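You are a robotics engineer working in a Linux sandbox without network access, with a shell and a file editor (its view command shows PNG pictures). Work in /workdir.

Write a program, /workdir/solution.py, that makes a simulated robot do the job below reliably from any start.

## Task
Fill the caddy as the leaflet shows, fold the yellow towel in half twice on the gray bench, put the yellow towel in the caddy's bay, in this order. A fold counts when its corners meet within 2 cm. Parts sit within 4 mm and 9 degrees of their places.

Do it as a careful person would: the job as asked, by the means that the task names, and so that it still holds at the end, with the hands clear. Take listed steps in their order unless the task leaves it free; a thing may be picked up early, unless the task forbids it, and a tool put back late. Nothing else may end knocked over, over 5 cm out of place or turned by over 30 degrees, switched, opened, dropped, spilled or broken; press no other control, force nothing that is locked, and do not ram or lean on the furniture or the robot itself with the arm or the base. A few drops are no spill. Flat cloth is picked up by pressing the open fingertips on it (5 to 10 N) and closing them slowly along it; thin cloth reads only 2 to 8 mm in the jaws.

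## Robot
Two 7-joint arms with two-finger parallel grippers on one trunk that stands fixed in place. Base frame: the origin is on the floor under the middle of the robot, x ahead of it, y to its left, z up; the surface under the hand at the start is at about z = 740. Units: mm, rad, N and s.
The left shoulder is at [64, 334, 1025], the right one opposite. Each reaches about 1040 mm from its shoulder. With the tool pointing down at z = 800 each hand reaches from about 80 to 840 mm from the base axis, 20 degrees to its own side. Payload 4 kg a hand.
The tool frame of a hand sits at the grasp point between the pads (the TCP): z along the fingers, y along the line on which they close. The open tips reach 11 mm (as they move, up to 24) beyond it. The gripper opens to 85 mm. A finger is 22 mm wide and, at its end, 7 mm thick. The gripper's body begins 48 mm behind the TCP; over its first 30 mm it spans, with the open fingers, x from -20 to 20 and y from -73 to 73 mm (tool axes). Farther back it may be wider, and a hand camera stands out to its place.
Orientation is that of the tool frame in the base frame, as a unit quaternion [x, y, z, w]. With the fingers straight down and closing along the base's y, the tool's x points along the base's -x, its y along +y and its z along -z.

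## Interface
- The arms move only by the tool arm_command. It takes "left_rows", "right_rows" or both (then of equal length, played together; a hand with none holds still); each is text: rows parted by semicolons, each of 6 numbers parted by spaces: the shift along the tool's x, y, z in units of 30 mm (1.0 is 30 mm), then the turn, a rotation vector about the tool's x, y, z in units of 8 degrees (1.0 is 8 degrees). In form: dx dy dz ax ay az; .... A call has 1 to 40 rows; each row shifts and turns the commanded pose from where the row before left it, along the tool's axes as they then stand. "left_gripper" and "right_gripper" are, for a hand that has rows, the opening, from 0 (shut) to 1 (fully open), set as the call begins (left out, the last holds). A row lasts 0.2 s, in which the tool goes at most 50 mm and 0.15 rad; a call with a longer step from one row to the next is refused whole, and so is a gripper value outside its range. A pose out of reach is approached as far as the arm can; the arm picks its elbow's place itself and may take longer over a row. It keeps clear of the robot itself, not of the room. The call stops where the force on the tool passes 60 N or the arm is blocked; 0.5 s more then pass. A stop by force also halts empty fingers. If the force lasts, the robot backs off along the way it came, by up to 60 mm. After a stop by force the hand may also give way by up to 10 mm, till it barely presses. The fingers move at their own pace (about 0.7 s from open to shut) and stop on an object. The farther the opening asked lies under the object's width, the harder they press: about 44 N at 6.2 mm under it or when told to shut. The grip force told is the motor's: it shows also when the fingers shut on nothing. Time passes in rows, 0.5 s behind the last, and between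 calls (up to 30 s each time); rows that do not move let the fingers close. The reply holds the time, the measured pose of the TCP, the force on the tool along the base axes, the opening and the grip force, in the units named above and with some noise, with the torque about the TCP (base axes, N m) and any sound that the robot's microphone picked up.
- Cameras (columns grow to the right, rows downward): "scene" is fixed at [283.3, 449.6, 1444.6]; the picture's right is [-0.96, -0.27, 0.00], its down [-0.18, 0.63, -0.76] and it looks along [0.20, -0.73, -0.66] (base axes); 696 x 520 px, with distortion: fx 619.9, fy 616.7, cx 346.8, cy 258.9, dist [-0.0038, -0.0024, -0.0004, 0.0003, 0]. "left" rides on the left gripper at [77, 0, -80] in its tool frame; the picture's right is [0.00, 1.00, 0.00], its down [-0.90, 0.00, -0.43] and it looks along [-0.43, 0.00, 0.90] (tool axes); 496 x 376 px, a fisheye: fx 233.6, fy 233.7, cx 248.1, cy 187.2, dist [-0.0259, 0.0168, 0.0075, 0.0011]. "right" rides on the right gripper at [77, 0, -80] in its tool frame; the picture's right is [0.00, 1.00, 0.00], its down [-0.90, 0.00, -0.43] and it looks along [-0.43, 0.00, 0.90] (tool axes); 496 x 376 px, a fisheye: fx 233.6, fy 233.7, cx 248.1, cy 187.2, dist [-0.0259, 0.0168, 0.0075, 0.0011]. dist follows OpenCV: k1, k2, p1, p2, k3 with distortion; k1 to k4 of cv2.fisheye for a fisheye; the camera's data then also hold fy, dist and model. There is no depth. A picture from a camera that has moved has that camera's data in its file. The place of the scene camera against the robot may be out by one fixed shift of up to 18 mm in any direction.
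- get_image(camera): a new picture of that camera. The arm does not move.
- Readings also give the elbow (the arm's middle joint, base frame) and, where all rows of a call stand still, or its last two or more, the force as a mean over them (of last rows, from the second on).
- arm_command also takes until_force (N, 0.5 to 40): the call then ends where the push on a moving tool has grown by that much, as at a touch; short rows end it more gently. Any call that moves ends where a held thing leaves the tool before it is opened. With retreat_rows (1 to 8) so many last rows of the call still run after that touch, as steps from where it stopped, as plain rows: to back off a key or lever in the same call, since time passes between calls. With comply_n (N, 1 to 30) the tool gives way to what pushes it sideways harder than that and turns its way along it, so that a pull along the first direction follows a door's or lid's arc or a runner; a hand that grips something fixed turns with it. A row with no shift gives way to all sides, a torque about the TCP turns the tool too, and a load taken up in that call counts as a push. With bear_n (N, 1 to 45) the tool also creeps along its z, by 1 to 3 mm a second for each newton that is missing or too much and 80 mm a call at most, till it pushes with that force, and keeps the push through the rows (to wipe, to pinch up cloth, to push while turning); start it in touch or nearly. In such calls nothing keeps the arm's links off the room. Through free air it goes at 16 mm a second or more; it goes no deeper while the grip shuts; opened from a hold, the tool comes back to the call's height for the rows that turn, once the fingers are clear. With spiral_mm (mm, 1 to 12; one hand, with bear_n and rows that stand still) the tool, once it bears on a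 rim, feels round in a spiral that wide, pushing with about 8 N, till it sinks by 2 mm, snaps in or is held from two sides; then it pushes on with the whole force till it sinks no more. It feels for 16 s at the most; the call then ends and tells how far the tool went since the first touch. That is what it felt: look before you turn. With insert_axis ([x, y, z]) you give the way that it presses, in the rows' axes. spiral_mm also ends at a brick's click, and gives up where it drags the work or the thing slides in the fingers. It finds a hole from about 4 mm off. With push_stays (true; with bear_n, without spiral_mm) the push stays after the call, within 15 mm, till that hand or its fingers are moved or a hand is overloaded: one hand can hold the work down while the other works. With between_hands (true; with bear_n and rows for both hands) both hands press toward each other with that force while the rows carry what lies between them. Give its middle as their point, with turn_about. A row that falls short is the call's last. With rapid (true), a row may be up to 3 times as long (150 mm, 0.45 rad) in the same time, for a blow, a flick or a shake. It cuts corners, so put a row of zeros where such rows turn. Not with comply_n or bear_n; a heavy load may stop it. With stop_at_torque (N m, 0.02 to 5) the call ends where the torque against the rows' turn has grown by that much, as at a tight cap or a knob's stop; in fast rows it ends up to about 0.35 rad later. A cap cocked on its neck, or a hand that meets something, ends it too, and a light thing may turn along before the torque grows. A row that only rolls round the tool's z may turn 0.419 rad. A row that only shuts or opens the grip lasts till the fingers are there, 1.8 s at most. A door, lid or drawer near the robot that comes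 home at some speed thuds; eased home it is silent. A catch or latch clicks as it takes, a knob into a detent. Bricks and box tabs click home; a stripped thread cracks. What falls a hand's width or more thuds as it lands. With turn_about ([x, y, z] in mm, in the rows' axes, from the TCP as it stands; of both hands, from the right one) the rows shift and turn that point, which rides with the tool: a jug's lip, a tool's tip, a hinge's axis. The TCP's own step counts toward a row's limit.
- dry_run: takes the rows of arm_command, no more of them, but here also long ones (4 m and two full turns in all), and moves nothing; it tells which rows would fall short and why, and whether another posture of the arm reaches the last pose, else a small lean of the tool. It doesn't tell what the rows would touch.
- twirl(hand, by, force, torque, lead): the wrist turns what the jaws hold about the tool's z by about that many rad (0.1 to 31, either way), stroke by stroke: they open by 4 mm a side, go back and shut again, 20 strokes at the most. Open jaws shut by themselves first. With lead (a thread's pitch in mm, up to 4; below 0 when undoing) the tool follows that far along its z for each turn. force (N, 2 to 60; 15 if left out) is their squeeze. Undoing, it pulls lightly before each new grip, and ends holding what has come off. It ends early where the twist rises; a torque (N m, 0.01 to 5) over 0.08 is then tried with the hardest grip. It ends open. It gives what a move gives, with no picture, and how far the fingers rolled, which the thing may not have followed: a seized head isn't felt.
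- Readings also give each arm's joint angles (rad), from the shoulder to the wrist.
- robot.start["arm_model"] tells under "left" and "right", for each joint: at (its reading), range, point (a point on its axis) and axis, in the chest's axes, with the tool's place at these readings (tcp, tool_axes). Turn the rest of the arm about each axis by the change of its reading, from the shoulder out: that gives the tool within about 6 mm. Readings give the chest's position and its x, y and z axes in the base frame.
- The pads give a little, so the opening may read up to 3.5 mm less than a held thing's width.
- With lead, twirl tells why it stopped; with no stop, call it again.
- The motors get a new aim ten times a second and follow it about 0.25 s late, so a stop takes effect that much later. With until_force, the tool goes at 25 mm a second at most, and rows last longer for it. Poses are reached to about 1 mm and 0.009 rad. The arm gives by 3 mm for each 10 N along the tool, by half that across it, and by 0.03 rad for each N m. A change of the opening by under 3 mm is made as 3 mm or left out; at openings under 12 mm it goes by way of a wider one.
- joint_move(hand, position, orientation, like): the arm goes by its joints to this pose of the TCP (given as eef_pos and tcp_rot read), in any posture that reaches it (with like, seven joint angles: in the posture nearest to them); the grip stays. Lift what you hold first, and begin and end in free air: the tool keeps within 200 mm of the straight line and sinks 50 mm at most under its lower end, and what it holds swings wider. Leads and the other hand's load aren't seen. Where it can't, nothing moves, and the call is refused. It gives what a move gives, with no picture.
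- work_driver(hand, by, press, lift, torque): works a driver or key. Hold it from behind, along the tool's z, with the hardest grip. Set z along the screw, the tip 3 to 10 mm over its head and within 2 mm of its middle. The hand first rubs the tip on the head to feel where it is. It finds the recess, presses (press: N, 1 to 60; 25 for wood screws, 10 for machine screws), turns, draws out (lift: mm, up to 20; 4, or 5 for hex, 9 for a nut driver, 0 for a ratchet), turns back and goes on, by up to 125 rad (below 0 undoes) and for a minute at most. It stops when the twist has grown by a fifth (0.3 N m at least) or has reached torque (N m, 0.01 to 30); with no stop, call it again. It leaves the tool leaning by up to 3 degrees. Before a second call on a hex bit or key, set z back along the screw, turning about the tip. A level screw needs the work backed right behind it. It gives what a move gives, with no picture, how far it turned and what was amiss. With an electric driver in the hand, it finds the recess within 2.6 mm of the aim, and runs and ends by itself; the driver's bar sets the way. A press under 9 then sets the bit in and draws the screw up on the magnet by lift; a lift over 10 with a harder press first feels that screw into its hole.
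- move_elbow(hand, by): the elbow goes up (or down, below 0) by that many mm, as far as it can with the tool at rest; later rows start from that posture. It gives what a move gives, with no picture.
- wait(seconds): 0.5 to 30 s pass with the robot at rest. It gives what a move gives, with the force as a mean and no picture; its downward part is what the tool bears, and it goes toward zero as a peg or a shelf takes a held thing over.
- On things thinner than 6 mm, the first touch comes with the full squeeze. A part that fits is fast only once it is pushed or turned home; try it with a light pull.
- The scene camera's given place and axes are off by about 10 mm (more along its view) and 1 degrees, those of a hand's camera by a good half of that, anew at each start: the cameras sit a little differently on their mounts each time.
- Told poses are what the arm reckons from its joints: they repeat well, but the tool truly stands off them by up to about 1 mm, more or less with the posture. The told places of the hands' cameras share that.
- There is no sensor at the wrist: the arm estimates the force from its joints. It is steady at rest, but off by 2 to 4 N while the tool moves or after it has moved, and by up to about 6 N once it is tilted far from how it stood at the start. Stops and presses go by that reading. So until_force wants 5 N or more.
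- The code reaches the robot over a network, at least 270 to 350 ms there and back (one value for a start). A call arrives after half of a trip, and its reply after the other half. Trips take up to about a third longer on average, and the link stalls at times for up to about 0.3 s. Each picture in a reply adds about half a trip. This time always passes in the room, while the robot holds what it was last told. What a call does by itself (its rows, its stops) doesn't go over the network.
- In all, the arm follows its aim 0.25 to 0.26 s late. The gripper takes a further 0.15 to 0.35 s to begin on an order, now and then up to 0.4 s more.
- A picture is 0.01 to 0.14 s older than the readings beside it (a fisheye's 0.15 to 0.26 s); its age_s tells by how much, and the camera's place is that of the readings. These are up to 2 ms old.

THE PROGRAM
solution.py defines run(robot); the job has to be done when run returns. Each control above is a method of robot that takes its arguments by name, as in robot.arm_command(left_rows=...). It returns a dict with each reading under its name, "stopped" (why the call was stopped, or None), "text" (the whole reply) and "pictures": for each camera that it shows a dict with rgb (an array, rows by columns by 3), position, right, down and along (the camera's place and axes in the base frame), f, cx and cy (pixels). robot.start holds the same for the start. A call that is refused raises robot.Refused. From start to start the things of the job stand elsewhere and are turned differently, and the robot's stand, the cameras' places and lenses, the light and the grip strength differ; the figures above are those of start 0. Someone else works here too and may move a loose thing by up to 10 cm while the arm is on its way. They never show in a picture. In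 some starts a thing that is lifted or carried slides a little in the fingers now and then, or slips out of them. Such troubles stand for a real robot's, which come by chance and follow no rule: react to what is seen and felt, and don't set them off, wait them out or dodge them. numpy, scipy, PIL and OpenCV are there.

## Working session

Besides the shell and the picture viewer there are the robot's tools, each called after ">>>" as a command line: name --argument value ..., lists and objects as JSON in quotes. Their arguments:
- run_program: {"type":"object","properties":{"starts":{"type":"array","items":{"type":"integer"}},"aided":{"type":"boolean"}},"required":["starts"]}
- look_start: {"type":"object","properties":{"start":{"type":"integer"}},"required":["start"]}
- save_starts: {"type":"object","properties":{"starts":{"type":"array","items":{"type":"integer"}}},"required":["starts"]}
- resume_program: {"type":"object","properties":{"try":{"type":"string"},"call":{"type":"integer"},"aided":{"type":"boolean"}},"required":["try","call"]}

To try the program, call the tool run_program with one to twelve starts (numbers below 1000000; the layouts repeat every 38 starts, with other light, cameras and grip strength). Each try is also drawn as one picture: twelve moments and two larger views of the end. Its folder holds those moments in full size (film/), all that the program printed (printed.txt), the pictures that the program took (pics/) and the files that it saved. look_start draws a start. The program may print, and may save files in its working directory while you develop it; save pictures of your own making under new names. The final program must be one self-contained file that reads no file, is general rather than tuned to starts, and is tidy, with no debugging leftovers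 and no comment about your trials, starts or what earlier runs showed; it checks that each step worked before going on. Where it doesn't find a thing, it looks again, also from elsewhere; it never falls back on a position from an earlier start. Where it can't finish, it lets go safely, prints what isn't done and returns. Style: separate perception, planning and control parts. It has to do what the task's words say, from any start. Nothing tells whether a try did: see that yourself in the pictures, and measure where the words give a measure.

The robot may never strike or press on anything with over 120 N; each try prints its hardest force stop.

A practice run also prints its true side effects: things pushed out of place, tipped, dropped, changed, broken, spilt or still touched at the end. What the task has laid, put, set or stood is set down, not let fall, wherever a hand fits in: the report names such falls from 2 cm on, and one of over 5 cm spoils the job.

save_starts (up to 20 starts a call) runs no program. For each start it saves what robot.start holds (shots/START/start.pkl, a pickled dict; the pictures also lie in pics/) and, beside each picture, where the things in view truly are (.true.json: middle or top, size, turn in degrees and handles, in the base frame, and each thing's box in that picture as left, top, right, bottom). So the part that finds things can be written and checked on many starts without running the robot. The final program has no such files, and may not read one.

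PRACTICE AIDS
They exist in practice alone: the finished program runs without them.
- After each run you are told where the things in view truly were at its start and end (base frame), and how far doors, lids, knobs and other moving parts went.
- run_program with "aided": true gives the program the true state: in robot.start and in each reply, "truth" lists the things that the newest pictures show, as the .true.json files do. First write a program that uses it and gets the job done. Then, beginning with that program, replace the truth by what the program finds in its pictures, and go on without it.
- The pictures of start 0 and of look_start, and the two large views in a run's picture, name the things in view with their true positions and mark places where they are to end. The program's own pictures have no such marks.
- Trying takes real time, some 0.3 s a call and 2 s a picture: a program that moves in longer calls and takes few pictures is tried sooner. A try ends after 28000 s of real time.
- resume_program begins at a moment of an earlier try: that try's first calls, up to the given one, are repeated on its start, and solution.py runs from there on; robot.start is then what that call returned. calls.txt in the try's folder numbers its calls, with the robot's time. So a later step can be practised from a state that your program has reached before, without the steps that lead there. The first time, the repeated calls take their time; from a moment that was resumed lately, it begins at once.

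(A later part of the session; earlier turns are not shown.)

```bash
cd /workdir; for s in 11 0 26 9; do echo == $s; grep '^>\|^!!' runs/017_start$s/log.txt | cut -c1-150; done
```

```text
== 11
> confirm red rib True 0.64 err[ 0.7 -1.4  0.2] tilt 0.0/0 yaw 0.6
> confirm blue rib True 0.67 err[ 0.4 -0.9  0.2] tilt 0.0/0 yaw -0.3
> confirm bamboo rib True 0.49 err[ 0.8 -1.1  0.2] tilt 0.0/0 yaw -0.6
> confirm slip brush True 0.35 err[ 0.3 -1.6  0. ] tilt 0.0/0
> seek slip jar True 0.71 err[ 0.2 -0.2  0. ] tilt 0.0/0
> seek texture roller True 0.66 err[ 0.5 -0.9  0. ] tilt 0.0/0
> seek round stamp True 0.66 err[ 0.2 -0.3  0. ] tilt 0.0/0
> seek square stamp False None
> seek square stamp False None
> seek square stamp False None
> seek square stamp False None
> seek square stamp False None
> seek square stamp False None
> seek square stamp False None
> seek square stamp True 0.42 err[0.3 0.1 0. ] tilt 0.0/0 yaw -0.9
> seek square stamp True 0.47 err[ 0.5 -0.4  0. ] tilt 0.0/0 yaw -0.7
> mount [-0.08, 2.79, -0.33, 0.56, 0.1, -0.01]
>> PLAN red rib 1.4 [ 600.7 -481.4  799.3] 91/0 -> [ 549.1 -159.7  796.3] 87/0 28
> confirm red rib True 0.75 err[ 0.6 -0.4  0.2] tilt 0.0/0 yaw -0.6
> confirm red rib True 0.69 err[ 0.3 -0.7  0.2] tilt 0.0/0 yaw 0.5
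> confirm red rib True 0.72 err[ 0.4 -0.8  0.2] tilt 0.0/0 yaw 0.5
> held same [0. 0. 0.] L0.64 err[ 0.1 -0.3  0.2] tilt 0.1/0 yaw 0.2
> caddy True [600.61, -212.01] -2.94 [601.0, -213.0, 755.0] -3.0
> lowered True [0.1 0.1 0. ]
> confirm_in_hole red rib True 0.66 err[ 0.5 -0.8  0.2] tilt 0.7/0 yaw -0.2
>> PLAN blue rib 2.0 [ 686.4 -480.9  799.3] 90/0 -> [ 509.  -157.1  796.3] 87/0 28
> confirm blue rib True 0.79 err[ 0.1 -1.1  0.2] tilt 0.0/0 yaw 0.2
> confirm blue rib True 0.77 err[ 0.5 -1.1  0.2] tilt 0.0/0 yaw -0.1
> confirm blue rib True 0.80 err[ 0.4 -1.2  0.2] tilt 0.0/0 yaw -0.2
> held same [0. 0. 0.] L0.70 err[ 0.1 -1.5  0.4] tilt 0.1/0 yaw 0.1
> caddy True [600.91, -211.59] -2.85 [601.0, -213.0, 755.0] -3.0
> lowered True [0.3 0.1 0.1]
> confirm_in_hole blue rib True 0.79 err[ 0.3 -0.5  0.2] tilt 0.6/0 yaw -0.1
>> PLAN bamboo rib 1.4 [ 643.8 -481.1  799.3] 89/0 -> [ 469.4 -154.8  796.3] 87/0 28
> confirm bamboo rib True 0.43 err[-0.2 -0.8  0.2] tilt 0.0/0 yaw 0.3
> confirm bamboo rib True 0.40 err[ 0.7 -3.8  0.2] tilt 0.0/0 yaw -0.1
> confirm bamboo rib True 0.36 err[ 0.4 -3.1  0.2] tilt 0.0/0 yaw -0.3
> held same [0. 0. 0.] L0.46 err[ 0.7 -2.6  0.1] tilt 0.3/0 yaw 0.2
> caddy True [600.91, -211.59] -2.85 [601.0, -213.0, 755.0] -3.0
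> lowered True [-0.2 -0.3  5.3]
> confirm_in_hole bamboo rib True 0.48 err[ 0.  -3.8 -7.8] tilt 3.2/12 yaw -0.0
>> PLAN slip jar 1.8 [ 352.3 -350.5  785.4] -4/-15 -> [ 535.2 -232.2  791.4] -93/-15 59
> confirm slip jar True 0.71 err[ 0.6 -0.6  0. ] tilt 0.0/0
> confirm slip jar True 0.55 err[ 1.1 -0.8  0. ] tilt 0.0/0
> confirm slip jar True 0.66 err[ 0.8 -0.7  0. ] tilt 0.0/0
> held slid [-1.9 -0.   1.8] L0.58 err[ 0.5  0.5 -1.1] tilt 2.7/0
> caddy True [601.26, -213.27] -2.76 [601.0, -213.0, 755.0] -3.0
> lowered True [-0.1  0.7 -1. ]
> confirm_in_hole slip jar True 0.68 err[ 0.8 -0.3  0. ] tilt 1.0/0
>> PLAN texture roller 0.3 [ 519.5 -612.9  807.2] -64/0 -> [ 537.7 -292.9  813.2] -33/0 42
> confirm texture roller True 0.71 err[ 0.  -1.4  0. ] tilt 0.0/0
> confirm texture roller True 0.68 err[ 0.2 -1.5  0. ] tilt 0.0/0
> confirm texture roller True 0.74 err[ 0.2 -1.4  0. ] tilt 0.0/0
> held same [ 0.  0. -0.] L0.59 err[ 0.9 -1.   0.3] tilt 0.1/0
> caddy True [601.26, -213.27] -2.76 [601.0, -213.0, 755.0] -3.0
> lowered True [-0.3  0.2  0.5]
> confirm_in_hole texture roller True 0.72 err[ 0.3 -0.9  0. ] tilt 0.6/0
>> PLAN round stamp 0.9 [ 597.2 -619.3  792.2] 29/0 -> [ 472.1 -223.8  798.2] 72/0 42
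> confirm round stamp True 0.71 err[-0.5 -0.8  0. ] tilt 0.0/0
> confirm round stamp True 0.68 err[-0.3 -0.9  0. ] tilt 0.0/0
> confirm round stamp True 0.74 err[-0.4 -0.8  0. ] tilt 0.0/0
> held same [0. 0. 0.] L0.49 err[-0.1 -0.2  0.2] tilt 0.2/0
> caddy True [601.25, -212.93] -2.87 [601.0, -213.0, 755.0] -3.0
> lowered True [-0.3 -0.2  0.3]
> confirm_in_hole round stamp True 0.45 err[-0.2 -0.2  0. ] tilt 0.9/0
>> PLAN square stamp 0.1 [ 494.5 -481.4  801.2] -9/0 -> [ 469.  -286.   798.2] -3/0 42
> confirm square stamp True 0.51 err[-0.1 -0.1  0. ] tilt 0.0/0 yaw -0.9
> confirm square stamp True 0.47 err[-0.1 -0.3  0. ] tilt 0.0/0 yaw -0.6
> confirm square stamp True 0.52 err[-0.1 -0.2  0. ] tilt 0.0/0 yaw -0.7
> held same [-0.  0.  0.] L0.53 err[-0.5  0.1  0.1] tilt 0.1/0 yaw -0.1
> caddy True [601.12, -212.6] -2.74 [601.0, -213.0, 755.0] -3.0
> lowered True [0.3 0.1 0.4]
> confirm_in_hole square stamp False 0.38 err[-0. -0.  0.] tilt 0.3/0 yaw -0.8
!! square stamp: it does not stand in its hole
> seek square stamp False None
> seek square stamp False None
> seek square stamp False None
> seek square stamp False None
> seek square stamp False None
> seek square stamp False None
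> seek square stamp False None
> seek square stamp False None
> seek square stamp False None
> seek square stamp False None
!! FAILED the square stamp was not found
== 0
> confirm red rib True 0.64 err[0.9 0.4 0.2] tilt 0.0/0 yaw -0.3
> confirm blue rib True 0.72 err[0.3 0.  0.2] tilt 0.0/0 yaw -0.4
> confirm bamboo rib True 0.50 err[0.9 0.4 0.2] tilt 0.0/0 yaw -0.3
> confirm slip brush True 0.37 err[-0.2 -0.5  0. ] tilt 0.0/0
> seek slip jar True 0.77 err[-1.6  3.2 -3.6] tilt 4.9/0
> seek texture roller True 0.74 err[ -2.    2.1 -15.2] tilt 90.0/59
> seek round stamp True 0.52 err[0.1 0.9 0. ] tilt 0.0/0
> seek square stamp True 0.43 err[0.4 0.9 0. ] tilt 0.0/0 yaw -1.1
> mount [0.08, 2.77, -11.52, 0.04, -0.55, -0.1]
>> PLAN red rib 1.3 [ 559.9 -439.6  799.3] 88/0 -> [ 475.4 -149.9  796.3] 91/0 28
> confirm red rib True 0.78 err[0.8 0.6 0.2] tilt 0.0/0 yaw -0.9
> confirm red rib True 0.71 err[ 0.1 -0.3  0.2] tilt 0.0/0 yaw -0.4
> confirm red rib True 0.72 err[0.3 0.5 0.2] tilt 0.0/0 yaw -1.4
> held same [0. 0. 0.] L0.42 err[-0.6 -0.3 -0.2] tilt 0.3/0 yaw 0.1
> caddy True [530.58, -198.18] 0.95 [531.0, -200.0, 755.0] 1.0
> lowered True [-0.3  0.1  0.5]
> confirm_in_hole red rib True 0.67 err[-0.   0.1  0.2] tilt 0.7/0 yaw -0.2
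>> PLAN blue rib 2.0 [ 645.3 -443.   799.3] 88/0 -> [ 435.5 -149.6  796.3] 91/0 28
> confirm blue rib True 0.81 err[-0.5 -0.2  0.2] tilt 0.0/0 yaw 0.2
> confirm blue rib True 0.74 err[ 0.3 -1.   0.2] tilt 0.0/0 yaw -0.4
> confirm blue rib True 0.70 err[ 0.2 -0.9  0.2] tilt 0.0/0 yaw -0.5
> held same [0. 0. 0.] L0.56 err[-0.4 -0.1 -0. ] tilt 0.3/0 yaw -0.2
> caddy True [530.23, -198.65] 0.64 [531.0, -200.0, 755.0] 1.0
> lowered True [0.5 0.1 0.6]
> confirm_in_hole blue rib True 0.75 err[-0.3 -0.3  0.2] tilt 0.9/0 yaw -0.0
>> PLAN bamboo rib 1.5 [ 602.9 -441.6  799.3] 88/0 -> [ 395.5 -150.   796.3] 91/0 28
> confirm bamboo rib True 0.49 err[0.8 0.9 0.2] tilt 0.0/0 yaw -1.0
> confirm bamboo rib True 0.45 err[ 0.2 -0.4  0.2] tilt 0.0/0 yaw -0.4
> confirm bamboo rib True 0.45 err[ 0.4 -0.7  0.2] tilt 0.0/0 yaw -0.1
> held same [0. 0. 0.] L0.31 err[-0.4 -1.1  0.6] tilt 0.1/0 yaw 0.3
> caddy True [530.23, -198.65] 0.64 [531.0, -200.0, 755.0] 1.0
> lowered True [-0.1 -1.8  0.3]
> confirm_in_hole bamboo rib True 0.56 err[ 0.5 -0.3  0.2] tilt 0.6/0 yaw -0.3
> seek slip jar True 0.80 err[-0.3  0.4 -2.4] tilt 0.4/0
>> PLAN slip jar 2.1 [ 328.5 -304.9  790.1] 30/-15 -> [ 465.8 -217.1  798.4] 91/-15 59
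> confirm slip jar True 0.72 err[-0.7  0.4 -1.9] tilt 1.5/0
> confirm slip jar True 0.65 err[-0.7 -0.1 -1.4] tilt 2.8/0
> confirm slip jar True 0.69 err[-0.6  0.  -1.4] tilt 2.6/0
> held same [0. 0. 0.] L0.37 err[-0.4 -1.3 -0.7] tilt 0.1/3
> caddy True [530.76, -200.08] 0.79 [531.0, -200.0, 755.0] 1.0
> lowered True [ 0.2 -1.2 -0.6]
> confirm_in_hole slip jar True 0.73 err[-0.6  0.9  0. ] tilt 1.7/0
> seek texture roller True 0.81 err[ 0.2  0.3 -1.7] tilt 121.6/59
>> PLAN texture roller 5.2 [ 591.5 -326.5  775.4] -93/23 -> [ 472.5 -291.   789.8] -88/-35 42
> confirm texture roller True 0.79 err[ 0.2  0.1 -1.8] tilt 121.7/59
> confirm texture roller True 0.77 err[-0.2  0.1 -1.8] tilt 121.5/59
> confirm texture roller True 0.80 err[-0.1  0.1 -1.9] tilt 121.5/59
> held same [ 0. -0. -0.] L0.40 err[ 0.2  1.6 -1. ] tilt 0.1/1
> caddy True [531.1, -197.29] 0.95 [531.0, -199.0, 755.0] 1.0
> lowered True [ 0.2 -0.5 -1.1]
> confirm_in_hole texture roller True 0.65 err[-0.   0.7  0. ] tilt 2.9/0
>> PLAN round stamp 2.5 [ 414.8 -413.4  800.7] -78/-15 -> [ 404.6 -219.   797.7] -59/-15 42
> confirm round stamp True 0.44 err[0.1 0.7 0. ] tilt 0.0/0
> confirm round stamp False 0.44 err[0.1 0.7 0. ] tilt 0.0/0
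!! round stamp: it is not where it was
> seek round stamp True 0.63 err[0.3 0.4 0. ] tilt 0.0/0
>> PLAN round stamp 2.5 [ 415.  -413.9  800.7] -78/-15 -> [ 404.6 -219.   797.7] -59/-15 42
> confirm round stamp True 0.44 err[0.1 0.8 0. ] tilt 0.0/0
> confirm round stamp False 0.44 err[0.1 0.8 0. ] tilt 0.0/0
!! round stamp: it is not where it was
> seek round stamp True 0.61 err[0.3 0.6 0. ] tilt 0.0/0
>> PLAN round stamp 2.4 [ 414.3 -410.4  801.2] 117/-0 -> [ 402.9 -216.1  798.2] 91/0 42
> confirm round stamp True 0.67 err[0.3 0.2 0. ] tilt 0.0/0
> confirm round stamp True 0.59 err[0.4 0.4 0. ] tilt 0.0/0
> confirm round stamp True 0.66 err[0.4 0.3 0. ] tilt 0.0/0
> held same [ 0. -0.  0.] L0.33 err[ 0.3 -0.3 -0.2] tilt 0.3/0
> caddy True [531.56, -199.67] 0.93 [531.0, -199.0, 755.0] 1.0
> lowered True [-0.8  0.4  0.1]
> confirm_in_hole round stamp True 0.48 err[-0.1 -0.3  0. ] tilt 1.3/0
>> PLAN square stamp 0.8 [ 423.8 -356.8  800.7] 6/-15 -> [ 407.9 -281.3  797.7] 1/-15 42
> confirm square stamp True 0.61 err[0.1 0.4 0. ] tilt 0.0/0 yaw -0.8
> confirm square stamp True 0.50 err[ 0.3 -0.1  0. ] tilt 0.0/0 yaw -1.0
> confirm square stamp True 0.57 err[0.1 0.1 0. ] tilt 0.0/0 yaw -1.3
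> held same [-0. -0. -0.] L0.24 err[-0.4  0.7 -0.8] tilt 0.2/2 yaw -17.3
> caddy True [530.43, -199.4] 1.04 [531.0, -199.0, 755.0] 1.0
> lowered False [ 4.3  0.  20.3]
> held same [-0. -0.  0.] L0.04 err[ 0.1 -0.7 -1.8] tilt 0.1/5 yaw -17.0
> confirm square stamp False 0.00 err[ 2. -2.  0.] tilt 0.0/0 yaw -13.0
!! square stamp: it is not as it was set down
> seek square stamp True 0.45 err[ 0.5 -0.1  0. ] tilt 0.0/0 yaw 0.8
>> PLAN square stamp 0.6 [ 458.5 -434.1  801.2] -16/0 -> [ 403.5 -281.3  798.2] 1/0 42
> confirm square stamp True 0.48 err[ 0.5 -0.3  0. ] tilt 0.0/0 yaw 0.4
> confirm square stamp True 0.44 err[ 0.6 -0.5  0. ] tilt 0.0/0 yaw 0.4
> confirm square stamp True 0.48 err[ 0.5 -0.4  0. ] tilt 0.0/0 yaw 0.2
> held same [-0.  0. -0.] L0.49 err[ 0.4 -0.2  0.2] tilt 0.4/1 yaw -0.9
> caddy True [531.08, -199.09] 1.07 [531.0, -199.0, 755.0] 1.0
> lowered True [ 0.1 -0.   0.5]
> confirm_in_hole square stamp False 0.39 err[-0.  -0.1  0. ] tilt 0.5/0 yaw -0.9
!! square stamp: it does not stand in its hole
> seek square stamp False None
> seek square stamp False None
> seek square stamp False None
> seek square stamp False None
> seek square stamp False None
> seek square stamp False None
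> seek square stamp False None
> seek square stamp False None
> seek square stamp False None
> seek square stamp False None
!! FAILED the square stamp was not found
== 26
> confirm red rib True 0.61 err[ 0.9 -0.7  0.2] tilt 0.0/0 yaw 1.0
> confirm blue rib True 0.76 err[ 0.7 -0.2  0.2] tilt 0.0/0 yaw -0.1
> confirm bamboo rib True 0.45 err[ 1.1 -0.9  0.2] tilt 0.0/0 yaw 0.0
> confirm slip brush True 0.38 err[-0.4 -0.1  0. ] tilt 0.0/0
> seek slip jar True 0.70 err[0.1 0.  0. ] tilt 0.0/0
> seek texture roller True 0.71 err[-0.3  0.4  0. ] tilt 0.0/0
> seek round stamp True 0.71 err[-0.2  0.2  0. ] tilt 0.0/0
> seek square stamp True 0.66 err[ 0.3  0.5 -0.3] tilt 92.9/93 yaw 0.8
> mount [2.76, 3.03, 1.2, -0.1, 0.78, 0.13]
>> PLAN red rib 1.5 [ 540.9 -526.7  799.3] 92/0 -> [ 439.9 -186.6  796.3] 81/0 28
> confirm red rib True 0.77 err[ 0.7 -0.1  0.2] tilt 0.0/0 yaw -0.6
> confirm red rib True 0.76 err[ 0.7 -0.9  0.2] tilt 0.0/0 yaw -0.3
> confirm red rib True 0.80 err[ 0.7 -0.4  0.2] tilt 0.0/0 yaw -0.3
> held same [0. 0. 0.] L0.62 err[ 0.3 -0.7  0.8] tilt 0.3/0 yaw -0.1
> caddy True [485.12, -244.58] -9.76 [486.0, -245.0, 755.0] -10.0
> lowered True [-0.3 -0.   0.4]
> confirm_in_hole red rib True 0.74 err[ 0.1 -0.8  0.2] tilt 0.5/0 yaw 0.2
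>> PLAN blue rib 2.3 [ 626.7 -525.2  799.3] 91/0 -> [ 400.7 -179.1  796.3] 80/0 28
> confirm blue rib True 0.79 err[-0.2 -0.2  0.2] tilt 0.0/0 yaw 0.4
> confirm blue rib True 0.74 err[ 0.4 -0.7  0.2] tilt 0.0/0 yaw -0.0
> confirm blue rib True 0.75 err[ 0.3 -0.6  0.2] tilt 0.0/0 yaw -0.1
> held same [0. 0. 0.] L0.67 err[ 0.1 -0.6  0.4] tilt 0.3/0 yaw 0.4
> caddy True [485.18, -244.39] -9.52 [486.0, -245.0, 755.0] -10.0
> lowered True [-0.7 -0.2  0.2]
> confirm_in_hole blue rib True 0.80 err[ 0.4 -0.3  0.2] tilt 0.3/0 yaw 0.4
>> PLAN bamboo rib 2.2 [ 584.1 -525.9  799.3] 91/0 -> [ 361.1 -172.7  796.3] 80/0 28
> confirm bamboo rib True 0.49 err[ 0.8 -0.6  0.2] tilt 0.0/0 yaw -0.8
> confirm bamboo rib True 0.46 err[ 0.6 -2.9  0.2] tilt 0.0/0 yaw -0.3
> confirm bamboo rib True 0.51 err[ 0.7 -0.9  0.2] tilt 0.0/0 yaw -0.4
> held same [0. 0. 0.] L0.40 err[-0.2 -0.2  0.1] tilt 0.2/0 yaw 0.3
> caddy True [485.18, -244.39] -9.52 [486.0, -245.0, 755.0] -10.0
> lowered True [-0.4 -0.8  0.8]
> confirm_in_hole bamboo rib True 0.51 err[0.1 0.1 0.2] tilt 0.4/0 yaw 0.3
>> PLAN slip jar 0.7 [ 345.1 -688.   785.9] 14/-0 -> [ 418.  -254.2  791.9] 80/0 59
> confirm slip jar True 0.74 err[ 0.8 -0.4  0. ] tilt 0.0/0
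> confirm slip jar True 0.66 err[ 1.3 -0.6  0. ] tilt 0.0/0
> confirm slip jar True 0.73 err[ 1.1 -0.5  0. ] tilt 0.0/0
> held same [-0.  0. -0.] L0.58 err[-0.1  0.7 -0.1] tilt 0.2/0
> caddy True [485.69, -245.17] -9.45 [486.0, -245.0, 755.0] -10.0
> lowered True [-0.3 -0.1  0.2]
> confirm_in_hole slip jar True 0.75 err[0.5 0.8 0. ] tilt 0.4/0
>> PLAN texture roller 0.8 [ 477.7 -639.6  807.2] 0/-0 -> [ 413.2 -316.8  813.2] 36/-0 42
> confirm texture roller True 0.73 err[ 0.3 -0.   0. ] tilt 0.0/0
> confirm texture roller True 0.72 err[ 0.7 -0.4  0. ] tilt 0.0/0
> confirm texture roller True 0.76 err[ 0.5 -0.3  0. ] tilt 0.0/0
> held same [-0.  0.  0.] L0.65 err[0.7 1.  0.3] tilt 0.1/0
> caddy True [485.38, -245.33] -9.43 [486.0, -245.0, 755.0] -9.0
> lowered True [0.2 0.2 0.5]
> confirm_in_hole texture roller True 0.77 err[ 0.9 -0.1  0. ] tilt 0.0/0
>> PLAN round stamp 1.7 [ 505.8 -719.8  792.2] 13/0 -> [ 355.9 -240.8  798.2] 81/0 42
> confirm round stamp True 0.70 err[-0.7  0.1  0. ] tilt 0.0/0
> confirm round stamp True 0.63 err[-0.4  0.   0. ] tilt 0.0/0
> confirm round stamp True 0.70 err[-0.4  0.   0. ] tilt 0.0/0
> held same [ 0. -0. -0.] L0.39 err[-0.2 -0.2  0.3] tilt 0.2/0
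> caddy True [485.73, -245.97] -9.78 [486.0, -245.0, 755.0] -9.0
> lowered True [-0.3 -0.5  0.3]
> confirm_in_hole round stamp True 0.49 err[0.1 0.2 0. ] tilt 0.6/0
> seek square stamp True 0.68 err[-0.1  0.5 -0.3] tilt 92.9/93 yaw 0.6
>> PLAN square stamp 10.8 [ 652.3 -406.1  767.7] -81/-32 -> [ 555.5 -287.9  773.7] -60/-32 32
> confirm square stamp True 0.59 err[-0.3  1.5 -0.3] tilt 92.9/93 yaw 0.3
> confirm square stamp False 0.59 err[-16.3 -28.5  -0.3] tilt 92.9/93 yaw -1.7
!! square stamp: it is not where it was
> seek square stamp True 0.57 err[-0.2  0.5 -0.3] tilt 92.9/93 yaw 0.0
!! FAILED there is no way to take hold of the square stamp
== 9
> confirm red rib True 0.69 err[1.1 0.9 0.2] tilt 0.0/0 yaw -0.1
> confirm blue rib True 0.75 err[0.8 0.5 0.2] tilt 0.0/0 yaw -0.3
> confirm bamboo rib True 0.42 err[ 1.  -0.5  0.2] tilt 0.0/0 yaw -0.6
> confirm slip brush True 0.36 err[0.3 0.7 0. ] tilt 0.0/0
> seek slip jar True 0.65 err[0.9 2.2 0.3] tilt 89.3/89
> seek texture roller True 0.57 err[ 0.  -0.1 -0.2] tilt 90.0/90
> seek round stamp True 0.73 err[0.2 0.2 0. ] tilt 0.0/0
> seek square stamp True 0.50 err[0.8 0.7 0. ] tilt 0.0/0 yaw -0.1
> mount [-1.06, -2.0, 3.22, -0.11, 0.14, -0.35]
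>> PLAN red rib 1.4 [ 564.1 -514.1  799.3] -91/0 -> [ 453.4 -167.1  796.3] -80/0 28
> confirm red rib True 0.74 err[-0.4 -0.7  0.2] tilt 0.0/0 yaw -0.9
> confirm red rib True 0.69 err[ 0.4 -0.8  0.2] tilt 0.0/0 yaw -0.1
> confirm red rib True 0.67 err[ 0.4 -0.2  0.2] tilt 0.0/0 yaw -0.1
> held same [0. 0. 0.] L0.61 err[-0.5 -0.2  0.5] tilt 0.2/0 yaw -0.4
> caddy True [515.91, -206.66] 10.44 [516.0, -207.0, 755.0] 10.0
> lowered True [-0.  -0.5  0.2]
> confirm_in_hole red rib True 0.73 err[ 0.4 -0.5  0.2] tilt 0.8/0 yaw 0.8
>> PLAN blue rib 2.1 [ 649.8 -515.5  799.3] -91/0 -> [ 414.1 -174.4  796.3] -80/0 28
> confirm blue rib True 0.74 err[-0.6 -1.5  0.2] tilt 0.0/0 yaw -0.9
> confirm blue rib True 0.76 err[-0.3 -1.6  0.2] tilt 0.0/0 yaw -0.0
> confirm blue rib True 0.78 err[-0.3 -1.5  0.2] tilt 0.0/0 yaw -0.1
> held same [0. 0. 0.] L0.52 err[-0.3 -1.  -0.3] tilt 0.3/0 yaw 0.4
> caddy True [516.17, -206.51] 10.53 [516.0, -207.0, 755.0] 10.0
> lowered True [-0.1 -0.6  0.5]
> confirm_in_hole blue rib True 0.78 err[ 0.5 -0.4  0.2] tilt 0.4/0 yaw 0.5
>> PLAN bamboo rib 2.0 [ 607.  -515.5  799.3] -92/0 -> [ 375.1 -181.7  796.3] -79/0 28
> confirm bamboo rib True 0.48 err[-0.7 -1.3  0.2] tilt 0.0/0 yaw -0.9
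> confirm bamboo rib True 0.43 err[-0.4 -1.4  0.2] tilt 0.0/0 yaw 0.1
> confirm bamboo rib True 0.47 err[-0.4 -1.3  0.2] tilt 0.0/0 yaw 0.1
> held same [0. 0. 0.] L0.38 err[-0.1 -1.1 -0.1] tilt 0.2/0 yaw 0.3
> caddy True [515.85, -206.14] 10.60 [516.0, -207.0, 755.0] 10.0
> lowered True [ 0.1 -0.2  0. ]
> confirm_in_hole bamboo rib True 0.49 err[-0.2 -0.1  0.2] tilt 1.1/0 yaw -0.3
> seek slip jar True 0.62 err[0.8 1.6 0.3] tilt 89.3/89
>> PLAN slip jar 6.1 [ 552.4 -666.2  768.8] 94/29 -> [ 458.1 -248.6  792.9] -79/-60 59
> confirm slip jar True 0.53 err[0.6 2.  0.3] tilt 89.3/89
> confirm slip jar True 0.47 err[0.8 2.2 0.3] tilt 89.3/89
> confirm slip jar True 0.52 err[0.8 2.2 0.3] tilt 89.3/89
> held same [ 0. -0.  0.] L0.16 err[-0.2 -0.3 -1.3] tilt 0.3/1
> caddy True [515.85, -206.14] 10.60 [516.0, -207.0, 755.0] 10.0
> lowered True [-0.2 -0.8 -1.3]
> confirm_in_hole slip jar True 0.54 err[-0.3 -0.3  0. ] tilt 2.6/0
> seek texture roller True 0.74 err[-0.   0.5 -0.2] tilt 90.0/90
>> PLAN texture roller 6.5 [ 377.8 -375.9  767.9] 87/-30 -> [ 458.6 -310.1  796.6] 41/60 42
> confirm texture roller True 0.75 err[-0.3  0.4 -0.2] tilt 90.0/90
> confirm texture roller True 0.49 err[-0.1  0.6 -0.2] tilt 90.0/90
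> confirm texture roller True 0.65 err[-0.2  0.4 -0.2] tilt 90.0/90
!! texture roller: the right arm cannot get to a pose
> seek texture roller True 0.60 err[-0.3  0.7 -0.6] tilt 0.0/0
>> PLAN round stamp 1.6 [ 425.2 -747.8  792.2] -105/0 -> [ 392.6 -246.2  798.2] -49/0 42
> confirm round stamp True 0.50 err[0.2 0.4 0. ] tilt 0.0/0
> confirm round stamp True 0.42 err[-0.1  0.   0. ] tilt 0.0/0
> confirm round stamp True 0.48 err[-0.1  0.1  0. ] tilt 0.0/0
> held same [-0.  0.  0.] L0.38 err[ 0.1  0.5 -0.2] tilt 0.5/0
> caddy True [516.19, -206.89] 10.33 [516.0, -207.0, 755.0] 10.0
> lowered True [-1.  -1.   0.1]
> confirm_in_hole round stamp True 0.43 err[0.1 0.4 0. ] tilt 2.0/0
>> PLAN square stamp 0.7 [ 434.8 -555.3  801.2] -45/-0 -> [ 404.1 -308.2  798.2] 10/-0 42
> confirm square stamp True 0.49 err[-0.5  0.7  0. ] tilt 0.0/0 yaw -0.2
> confirm square stamp True 0.49 err[-0.4  0.5  0. ] tilt 0.0/0 yaw -0.4
> confirm square stamp True 0.53 err[-0.4  0.6  0. ] tilt 0.0/0 yaw -0.4
> held slid [-10.4   0.1  -2.7] L0.69 err[-3.1 -0.6  2. ] tilt 15.6/1 yaw -0.2
> caddy True [516.06, -206.32] 10.37 [516.0, -207.0, 755.0] 10.0
> held same [ 0. -0.  0.] L0.58 err[-3.9 -0.4  0.9] tilt 0.3/15 yaw -0.6
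> caddy True [516.54, -206.68] 10.33 [516.0, -207.0, 755.0] 10.0
> lowered False [ 4.5  0.7 21.2]
> held slid [14.4 -0.1  1.5] L0.78 err[ 0.6  0.2 -0.5] tilt 21.2/23 yaw 0.7
> confirm square stamp True 0.79 err[-0.  0.  0.] tilt 0.0/0 yaw 0.9
>> PLAN square stamp 0.8 [ 604.  -684.   792.2] -30/0 -> [ 404.5 -308.   798.2] 10/0 42
> confirm square stamp True 0.75 err[-0.1  0.5  0. ] tilt 0.0/0 yaw 0.5
> confirm square stamp True 0.76 err[-0.2 -0.1  0. ] tilt 0.0/0 yaw 0.3
> confirm square stamp True 0.76 err[-0.2  0.   0. ] tilt 0.0/0 yaw 0.3
> held same [0. 0. 0.] L0.59 err[ 0.4 -0.1  0.3] tilt 0.2/0 yaw -0.5
> caddy True [516.24, -206.32] 10.36 [516.0, -207.0, 755.0] 10.0
> lowered True [ 0.3 -0.1  0.3]
> confirm_in_hole square stamp True 0.42 err[0.  0.2 0. ] tilt 0.6/0 yaw -0.7
>> PLAN slip brush 1.0 [ 374.3 -470.3  850.4] -16/0 -> [ 431.7 -275.3  847.4] 10/0 33
> confirm slip brush True 0.45 err[1.5 0.2 0. ] tilt 0.0/0
> confirm slip brush True 0.35 err[ 2.8 -0.3  0. ] tilt 0.0/0
> confirm slip brush True 0.41 err[ 2. -0.  0.] tilt 0.0/0
> held same [ 0. -0.  0.] L0.33 err[1.9 0.1 0.6] tilt 0.2/0
> caddy True [516.21, -206.28] 10.47 [516.0, -207.0, 755.0] 10.0
> lowered True [ 0.2 -0.3  0.2]
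> confirm_in_hole slip brush True 0.50 err[0.6 0.7 0. ] tilt 0.0/0
```

```bash
cd /workdir; cat src/24_parts.py; cat dev.py
```

```text
# ============================================================================
# Perception: the parts
# ============================================================================

# Ways in which a pose may change, as rows of (shift, turn) scaled to what is usual.
ANY_WAY = np.diag([8, 8, 8, 0.3, 0.3, 0.3])
ON_A_LEVEL = ANY_WAY[[0, 1, 5]]

# How far (px) edges are sought in each round of tracking.
COARSE, FINE = (8, 6, 4, 3, 2, 1.5, 1.5), (2.5, 2.5, 2, 1.5, 1.5)


class Sight:
    """What one view tells about one part.

    `hidden` masks what other things take up; `lookalikes` masks, by colour, where that colour proves little.
    """

    def __init__(self, view, part, hidden, lookalikes):
        self.view, self.part = view, part
        self.clear = view.clear * ~hidden
        self.evidence = {}
        for _, colour in part.pieces:
            evidence = view.evidence(colour, DISTINCT if colour == "bamboo" else DISTINCT + WOODS)
            if colour == "white":
                evidence = np.where(view.fit(colour) > 2, 0.3 * view.clear, np.minimum(evidence, 0))
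            self.evidence[colour] = np.where(lookalikes(colour), np.minimum(evidence, 0.15), evidence) * ~hidden

    def shows(self, pose):
        """The share of the part that this view could see at a pose."""
        points = pose.apply(self.part.vertices)
        return float(self.view.sample(self.clear, points[None]).mean())

    def pieces(self, pose, floor):
        """The pieces' vertices in the room, cut off at the floor, the farthest piece first."""
        placed = [(pose.apply(vertices), colour) for vertices, colour in self.part.pieces]
        for points, _ in placed:
            points[:, 2] = np.maximum(points[:, 2], floor)
        return sorted(placed, key=lambda piece: -distance(piece[0].mean(axis=0), self.view.camera.p))

    def overlap(self, pose, floor):
        """Summed evidence under the part's shape at a pose, and the pixels of it in sight."""
        pieces = [(self.view.project(points), colour) for points, colour in self.pieces(pose, floor)]
        every = np.vstack([pixels for pixels, _ in pieces])
        low = np.maximum(np.floor(every.min(axis=0)).astype(int), 0)
        high = np.minimum(np.ceil(every.max(axis=0)).astype(int) + 1, self.clear.shape[::-1])
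        if (high <= low).any():
            return 0.0, 0.0
        window = np.s_[low[1]:high[1], low[0]:high[0]]
        labels = np.zeros((high - low)[::-1], np.uint8)
        for label, (pixels, _) in enumerate(pieces, 1):
            fill_hull(labels, pixels - low, label)
        total = sum(self.evidence[colour][window][labels == label].sum()
                    for label, (_, colour) in enumerate(pieces, 1))
        return float(total), float(self.clear[window][labels > 0].sum())

    def outline(self, pose, floor):
        """For each piece: points on its visible outline, their outward normals in the picture, its colour."""
        hulls = []
        for points, colour in self.pieces(pose, floor):
            pixels = self.view.project(points)
            order = cv2.convexHull(np.float32(pixels), returnPoints=False)[:, 0]
            ring = np.r_[order, order[0]]
            sides = np.diff(pixels[ring], axis=0)
            hulls.append((points[ring], pixels[order], sides, unit(sides[:, ::-1] * [1, -1]), colour))
        for index, (ring, _, sides, normals, colour) in enumerate(hulls):
            run = np.r_[0, np.cumsum(np.linalg.norm(sides, axis=1))]
            at = np.arange(0.7, run[-1], 2.0)
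            points = np.column_stack([np.interp(at, run, ring[:, k]) for k in range(3)])
            pixels, keep = self.view.project(points), points[:, 2] > floor + 0.3
            for other, (_, corners, _, outward, other_colour) in enumerate(hulls):
                if other > index or (other < index and other_colour == colour):
                    keep &= ((pixels[:, None] - corners) * outward).sum(axis=2).max(axis=1) > 0.6
            if keep.any():
                yield points[keep], normals[np.searchsorted(run, at[keep]) - 1], colour

    def scan(self, pose, shifts):
        """A rough likeness of the part at a pose moved by each shift, and the share of it in sight."""
        middle = pose.apply(self.part.middle)
        moves = (self.view.project(middle + shifts) - self.view.project(middle))[:, None]
        total, seen, count = np.zeros(len(shifts)), np.zeros(len(shifts)), 5
        for points, normals, colour in self.outline(pose, 0.0):
            pixels = self.view.project(points) + moves
            across = sum(sample(slope, pixels) * normals[:, k, None] for k, slope in enumerate(self.view.slopes))
            edge = np.minimum(np.linalg.norm(across, axis=2) / 14, 1)
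            within, without = (sample(self.evidence[colour], pixels + side * normals) for side in (-2.5, 2.5))
            clear = sample(self.clear, pixels)
            total += (clear * (0.7 * edge + 0.3 * within - 0.15 * np.maximum(without, 0))).sum(axis=1)
            seen, count = seen + clear.sum(axis=1), count + len(points)
        return total / count, seen / count

    def edges(self, pose, floor, reach):
        """Outline points with normals, how far out the picture has its edge (px), and how surely.

        A long reach goes by the part's colour, a short one by the sharpest change.
        """
        offsets, found = np.arange(-reach - 2, reach + 2.01, 0.5), []
        for points, normals, colour in self.outline(pose, floor):
            lines = self.view.project(points)[:, None] + normals[:, None] * offsets[None, :, None]
            rows, clear = np.arange(len(points)), sample(self.clear, lines)
            if reach > 2.5:
                evidence = sample(self.evidence[colour], lines)
                choice = (np.cumsum(evidence, axis=1) - 0.03 * offsets ** 2)[:, 4:-4].argmax(axis=1) + 4
                sure = np.minimum(evidence[rows, choice - 3], -evidence[rows, choice + 4]) * 2
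                out = offsets[choice] + 0.25
            else:
                slope = np.linalg.norm(np.gradient(sample(self.view.rgb, lines), axis=1), axis=2)
                slope = cv2.GaussianBlur(slope, (0, 1), 1.0)
                choice = (slope * np.exp(-0.5 * (offsets / reach) ** 2))[:, 3:-3].argmax(axis=1) + 3
                out, strength, _ = peak_offsets(slope, offsets, choice)
                sure = (strength - 1.5) / 4
            sure = np.clip(sure, 0, 1) * (np.minimum(clear[rows, choice - 3], clear[rows, choice + 3]) > 0.99)
            found.append((points, normals, out, sure, clear[:, len(offsets) // 2]))
        return [np.concatenate(column) for column in zip(*found)]


def nudged(part, pose, change):
    """A pose shifted, and turned about the part's middle."""
    return pose.turned(rot_vector(change[3:]), pose.apply(part.middle)).shifted(change[:3])


def turning_ways(part, pose, point, turns):
    """Ways to change a pose by these rotation vectors about a point."""
    return np.c_[np.cross(turns, pose.apply(part.middle) - point), turns]


def track(sights, pose, ways=ANY_WAY, floor=0.0, reaches=COARSE):
    """Pull a part's pose onto its outlines in the views, changing it only in the given ways."""
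    part, amounts, start = sights[0].part, np.zeros(len(ways)), pose
    for reach in reaches:
        slopes, misses, weights = [], [], []
        for sight in sights:
            edges = sight.edges(pose, floor, reach)
            if not edges:
                continue
            points, normals, out, sure, _ = edges
            arms = points - pose.apply(part.middle)
            moved = points + 0.01 * (ways[:, None, :3] + np.cross(ways[:, None, 3:], arms))
            slopes.append(((sight.view.project(moved) - sight.view.project(points)) * normals).sum(axis=2).T * 100)
            misses.append(out)
            weights.append(sure)
        if not slopes:
            break
        slope, miss, weight = np.vstack(slopes), np.concatenate(misses), np.concatenate(weights)
        step = np.zeros(len(ways))
        for tolerance in (reach, reach / 2, reach / 3):
            trust = weight / (1 + ((miss - slope @ step) / tolerance) ** 2)
            step = np.linalg.solve((slope.T * trust) @ slope + 3 * np.eye(len(ways)),
                                   (slope.T * trust) @ miss - 3 * amounts)
        amounts = amounts + step
        pose = nudged(part, start, amounts @ ways)
    return pose


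def colour_match(sights, pose, floor=0.0):
    """From -1 to 1: how well the pixels under a part's shape have its colours."""
    sums = [sight.overlap(pose, floor) for sight in sights]
    return sum(total / (count + 30) for total, count in sums) / (sum(count / (count + 30) for _, count in sums) + 0.1)


def likeness(sights, pose, floor=0.0):
    """From -1 to 1: how well a part at a pose fits the views in colour and outline."""
    hits = seen = 0.0
    for sight in sights:
        edges = sight.edges(pose, floor, 2)
        if edges:
            _, _, out, sure, clear = edges
            hits += (sure * np.exp(-0.5 * (out / 0.9) ** 2)).sum() / (clear.sum() + 10)
            seen += clear.sum() / (clear.sum() + 10)
    return 0.4 * colour_match(sights, pose, floor) + 0.6 * hits / (seen + 0.1)


def tilt_of(pose):
    return float(np.degrees(np.arccos(np.clip(pose.R[2, 2], -1, 1))))


def reversed_pose(part, pose):
    """The pose of the part with its ends swapped."""
    return pose @ Pose([0, 0, part.height], rot_x(180))


def resting(part, R, middle, level):
    """The pose of a part, turned as R, with its middle over a point and its lowest point on a level."""
    return Pose(at_height(middle - R @ part.middle, level - (part.vertices @ R.T)[:, 2].min()), R)


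def settled(part, pose, levels):
    """The nearest pose in which the part stands or lies flat on one of the levels; None if none is near."""
    tilt = tilt_of(pose)
    if tilt < 14 or tilt > 166:
        R = rot_vector(swing_between(pose.R[:, 2], UP * np.sign(pose.R[2, 2]))) @ pose.R
    elif abs(tilt - part.lying) < 10:
        R = rot_z(bearing(pose.R[:, 2])) @ rot_y(part.lying)
        if part.is_blade:
            if abs(pose.R[2, 0]) < 0.97:
                return None
            R = R @ rot_z(0 if pose.R[2, 0] < 0 else 180)
    else:
        return None
    middle = pose.apply(part.middle)
    options = [resting(part, R, middle, level) for level in levels]
    best = min(options, key=lambda option: abs(option.apply(part.middle)[2] - middle[2]))
    return best if abs(best.apply(part.middle)[2] - middle[2]) < 7 else None


@dataclass
class Finding:
    """Where a part is. `level` tells that it rests flat; below `floor` it is hidden in a stand or hole."""
    pose: Pose
    likeness: float
    level: bool
    floor: float = 0.0
    inspected: bool = False

    def merit(self):
        return self.likeness + 0.07 * self.level


def refine(sights, pose, levels):
    """The best finding near a pose, resting flat on one of `levels(point)` if that fits as well."""
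    part = sights[0].part
    free = track(sights, pose, reaches=(4, 3) + FINE)
    findings = [Finding(free, likeness(sights, free), False)]
    for guess in (pose, free):
        flat = settled(part, guess, levels(guess.apply(part.middle)))
        if flat is not None:
            flat = track(sights, flat, ON_A_LEVEL, reaches=FINE)
            findings.append(Finding(flat, likeness(sights, flat), True))
    return max(findings, key=Finding.merit)


def attitudes(part):
    """Ways in which a part may stand, lie or lean."""
    for tilt in (0, part.lying, 60) if part.is_reversible else (0, 180, part.lying, 60, 120):
        upright = tilt % 180 == 0
        turn = 360 if not upright or part.is_blade else 90 if part.turns else 1
        step = (15 if part.height < 100 else 6) * (2 if tilt in (60, 120) else 1)
        for yaw in range(0, turn, step):
            for roll in (0, 180) if part.is_blade and not upright else (0,):
                yield rot_z(yaw) @ rot_y(tilt) @ rot_z(roll)


def likely_spots(sights, colour, grid, allowed, size, count=3):
    """Places on the bench where the views agree on a colour."""
    layers = []
    for z in BENCH_Z + vec(10, 25, 45):
        points = grid.points(z)
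        pixels = [sight.view.project(points) for sight in sights]
        total = sum(sample(np.maximum(s.evidence[colour], -0.4), at) for s, at in zip(sights, pixels))
        seen = sum(sample(s.clear, at) for s, at in zip(sights, pixels))
        layers.append(cv2.GaussianBlur(total / (seen + 0.3), (0, 0), size / grid.step))
    heat = np.where(allowed, np.max(layers, axis=0), -1)
    enough = max(heat.max() - 0.45, -0.2)
    for _ in range(count):
        row, column = np.unravel_index(heat.argmax(), heat.shape)
        if heat[row, column] < enough:
            return
        yield grid.place(row, column)
        heat[np.hypot(grid.x - grid.x[row, column], grid.y - grid.y[row, column]) < 30] = -1


def guesses_at(sights, spot, anchor, level, count=4):
    """The likeliest distinct poses of a part whose point `anchor` is near a spot."""
    part, scored, kept = sights[0].part, [], []
    shifts = Grid(-21, 22, -21, 22, 3.0).points(0.0).reshape(-1, 3)
    for R in attitudes(part):
        pose = resting(part, R, spot + R @ (part.middle - anchor), level)
        total, seen = np.sum([sight.scan(pose, shifts) for sight in sights], axis=0)
        scores = total / (seen + 0.3)
        scored.append((scores.max(), pose.shifted(shifts[scores.argmax()])))
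    for _, pose in sorted(scored, key=lambda entry: -entry[0]):
        if len(kept) < count and all(differ(part, pose, other) for other in kept):
            kept.append(pose)
    return kept


def search(sights, grid, allowed, levels):
    """The best finding of a part anywhere in the allowed cells of a grid, or None."""
    part, findings = sights[0].part, []
    colour = part.mark
    vertices = np.vstack([vertices for vertices, c in part.pieces if c == colour])
    anchor, size = (vertices.min(axis=0) + vertices.max(axis=0)) / 2, np.median(np.ptp(vertices, axis=0))
    for spot in likely_spots(sights, colour, grid, allowed, min(size, 30) / 4):
        near = sorted(sights, key=lambda s: distance(s.view.camera.p, spot) / (s.shows(Pose(spot)) + 0.01))[:3]
        findings += [refine(near, pose, levels) for pose in guesses_at(near, spot, anchor, max(levels(spot)))]
    return max(findings, key=Finding.merit, default=None)


def differ(part, a, b):
    """Are two attitudes of a part clearly not the same?"""
    return a.R[:, 2] @ b.R[:, 2] < 0.7 or (part.is_blade and a.R[:, 1] @ b.R[:, 1] < 0.7)


import glob,pickle,json,sys,os
_src=''.join(open(f).read() for f in sorted(glob.glob('/workdir/src/[0-8]*.py')))
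exec(compile(_src,'src','exec'))
np.set_printoptions(precision=1,suppress=True,linewidth=170)
def loadpic(path):
    d=json.load(open(path[:-4]+'.json')); d['rgb']=cv2.imread(path)[:,:,::-1].copy(); return d
def pics(run,cam=''):
    fs=sorted(glob.glob(f'/workdir/runs/{run}/pics/*{cam}.png'),key=lambda x:int(x.split('/')[-1].split('_')[0]))
    return [f for f in fs if not f.split('/')[-1].startswith('000')]
def views(run,cam='',mount=np.zeros(6)):
    out=[]
    for f,r in zip(pics(run,cam),[r for r in recs(run) if cam in r['camera']]):
        h=r['camera']; g=r['reading']; v=View(loadpic(f),mount,Pose(g[h+'_eef_pos'],Rotation.from_quat(g[h+'_tcp_rot']).as_matrix()),g[h+'_width']); v.truth={t['name']:t for t in r['truth'] or []}; v.n=r['n']; v.side=h; out.append(v)
    return out
def u8(a): return np.clip(a,0,255).astype(np.uint8)
def recs(run): return pickle.load(open(f'/workdir/runs/{run}/rec.pkl','rb'))
def truth0(i):
    T={}
    for c in ('scene','left','right'):
        for t in json.load(open(f'/workdir/shots/{i%38}/pics/000_{c}.true.json'))['things']: T[t['name']]=t
    return T
def plane(v,P,x0,x1,y0,y1,res,z=0):
    X,Y=np.meshgrid(np.arange(x1,x0,-res),np.arange(y1,y0,-res),indexing='ij')
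    m=v.project(P.apply(np.stack([X,Y,0*X+z],-1))).astype(np.float32)
    return u8(cv2.remap(v.rgb,m[...,0],m[...,1],cv2.INTER_CUBIC))
def show(ims,cols,scale=1,labels=None,path='/workdir/tmp/m.png'):
    h=max(i.shape[0] for i in ims); w=max(i.shape[1] for i in ims); rows=-(-len(ims)//cols)
    M=np.zeros((rows*h,cols*w,3),np.uint8)
    for k,i in enumerate(ims):
        i=u8(i)
        if i.ndim==2: i=np.dstack([i]*3)
        M[k//cols*h:k//cols*h+i.shape[0],k%cols*w:k%cols*w+i.shape[1]]=i[:,:,::-1]
    M=cv2.resize(M,None,fx=scale,fy=scale,interpolation=cv2.INTER_AREA if scale<1 else cv2.INTER_CUBIC)
    for k,l in enumerate(labels or []): cv2.putText(M,str(l),(int(k%cols*w*scale)+3,int(k//cols*h*scale)+13),0,0.45,(0,255,255),1)
    cv2.imwrite(path,M)
def caddy_true(i):
    t=truth0(i)['green caddy']; return Pose([*t['centre'][:2],740],rot_z(t['yaw']+90))
def true_pose(part,t):
    R=rot_z(t['yaw']+90)
    return Pose(np.array(t['centre'])-R@part.middle*[1,1,0]-[0,0,t['centre'][2]-t['foot_top_z'][0]],R)
def draw(v,part,pose,im,k=1,o=(0,0),col=(0,255,0)):
    for vert,c in part.pieces:
        h=cv2.convexHull(((v.project(pose.apply(vert))-o+0.5)*k-0.5).astype(np.float32)); cv2.polylines(im,[np.round(h*16).astype(np.int32)],True,col,1,cv2.LINE_AA,4)
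def crop(v,part,pose,half=40,k=3,more=()):
    c=np.round(v.project(pose.apply(part.middle))).astype(int)-half
    im=cv2.warpAffine(u8(v.rgb),np.float32([[k,0,(0.5-c[0])*k-0.5],[0,k,(0.5-c[1])*k-0.5]]),(2*half*k,2*half*k),flags=cv2.INTER_CUBIC)
    draw(v,part,pose,im,k,c)
    for p in more: draw(v,part,p,im,k,c,(255,0,255))
    return im
PART={p.name:p for p in KIT}
def scene_of(st):
    M=pickle.load(open('/workdir/tmp/mounts.pkl','rb')); m,cp,cR=M[st]; C=Pose(cp,cR); vs=views(f'011_start{st}','right',m)[:4]
    be=find_bench(vs); L=find_leaflet(vs,C) or Pose([be[0]+570,be[2]+690,740])
    return Scene(be,C,find_board(vs,C),L),vs
```

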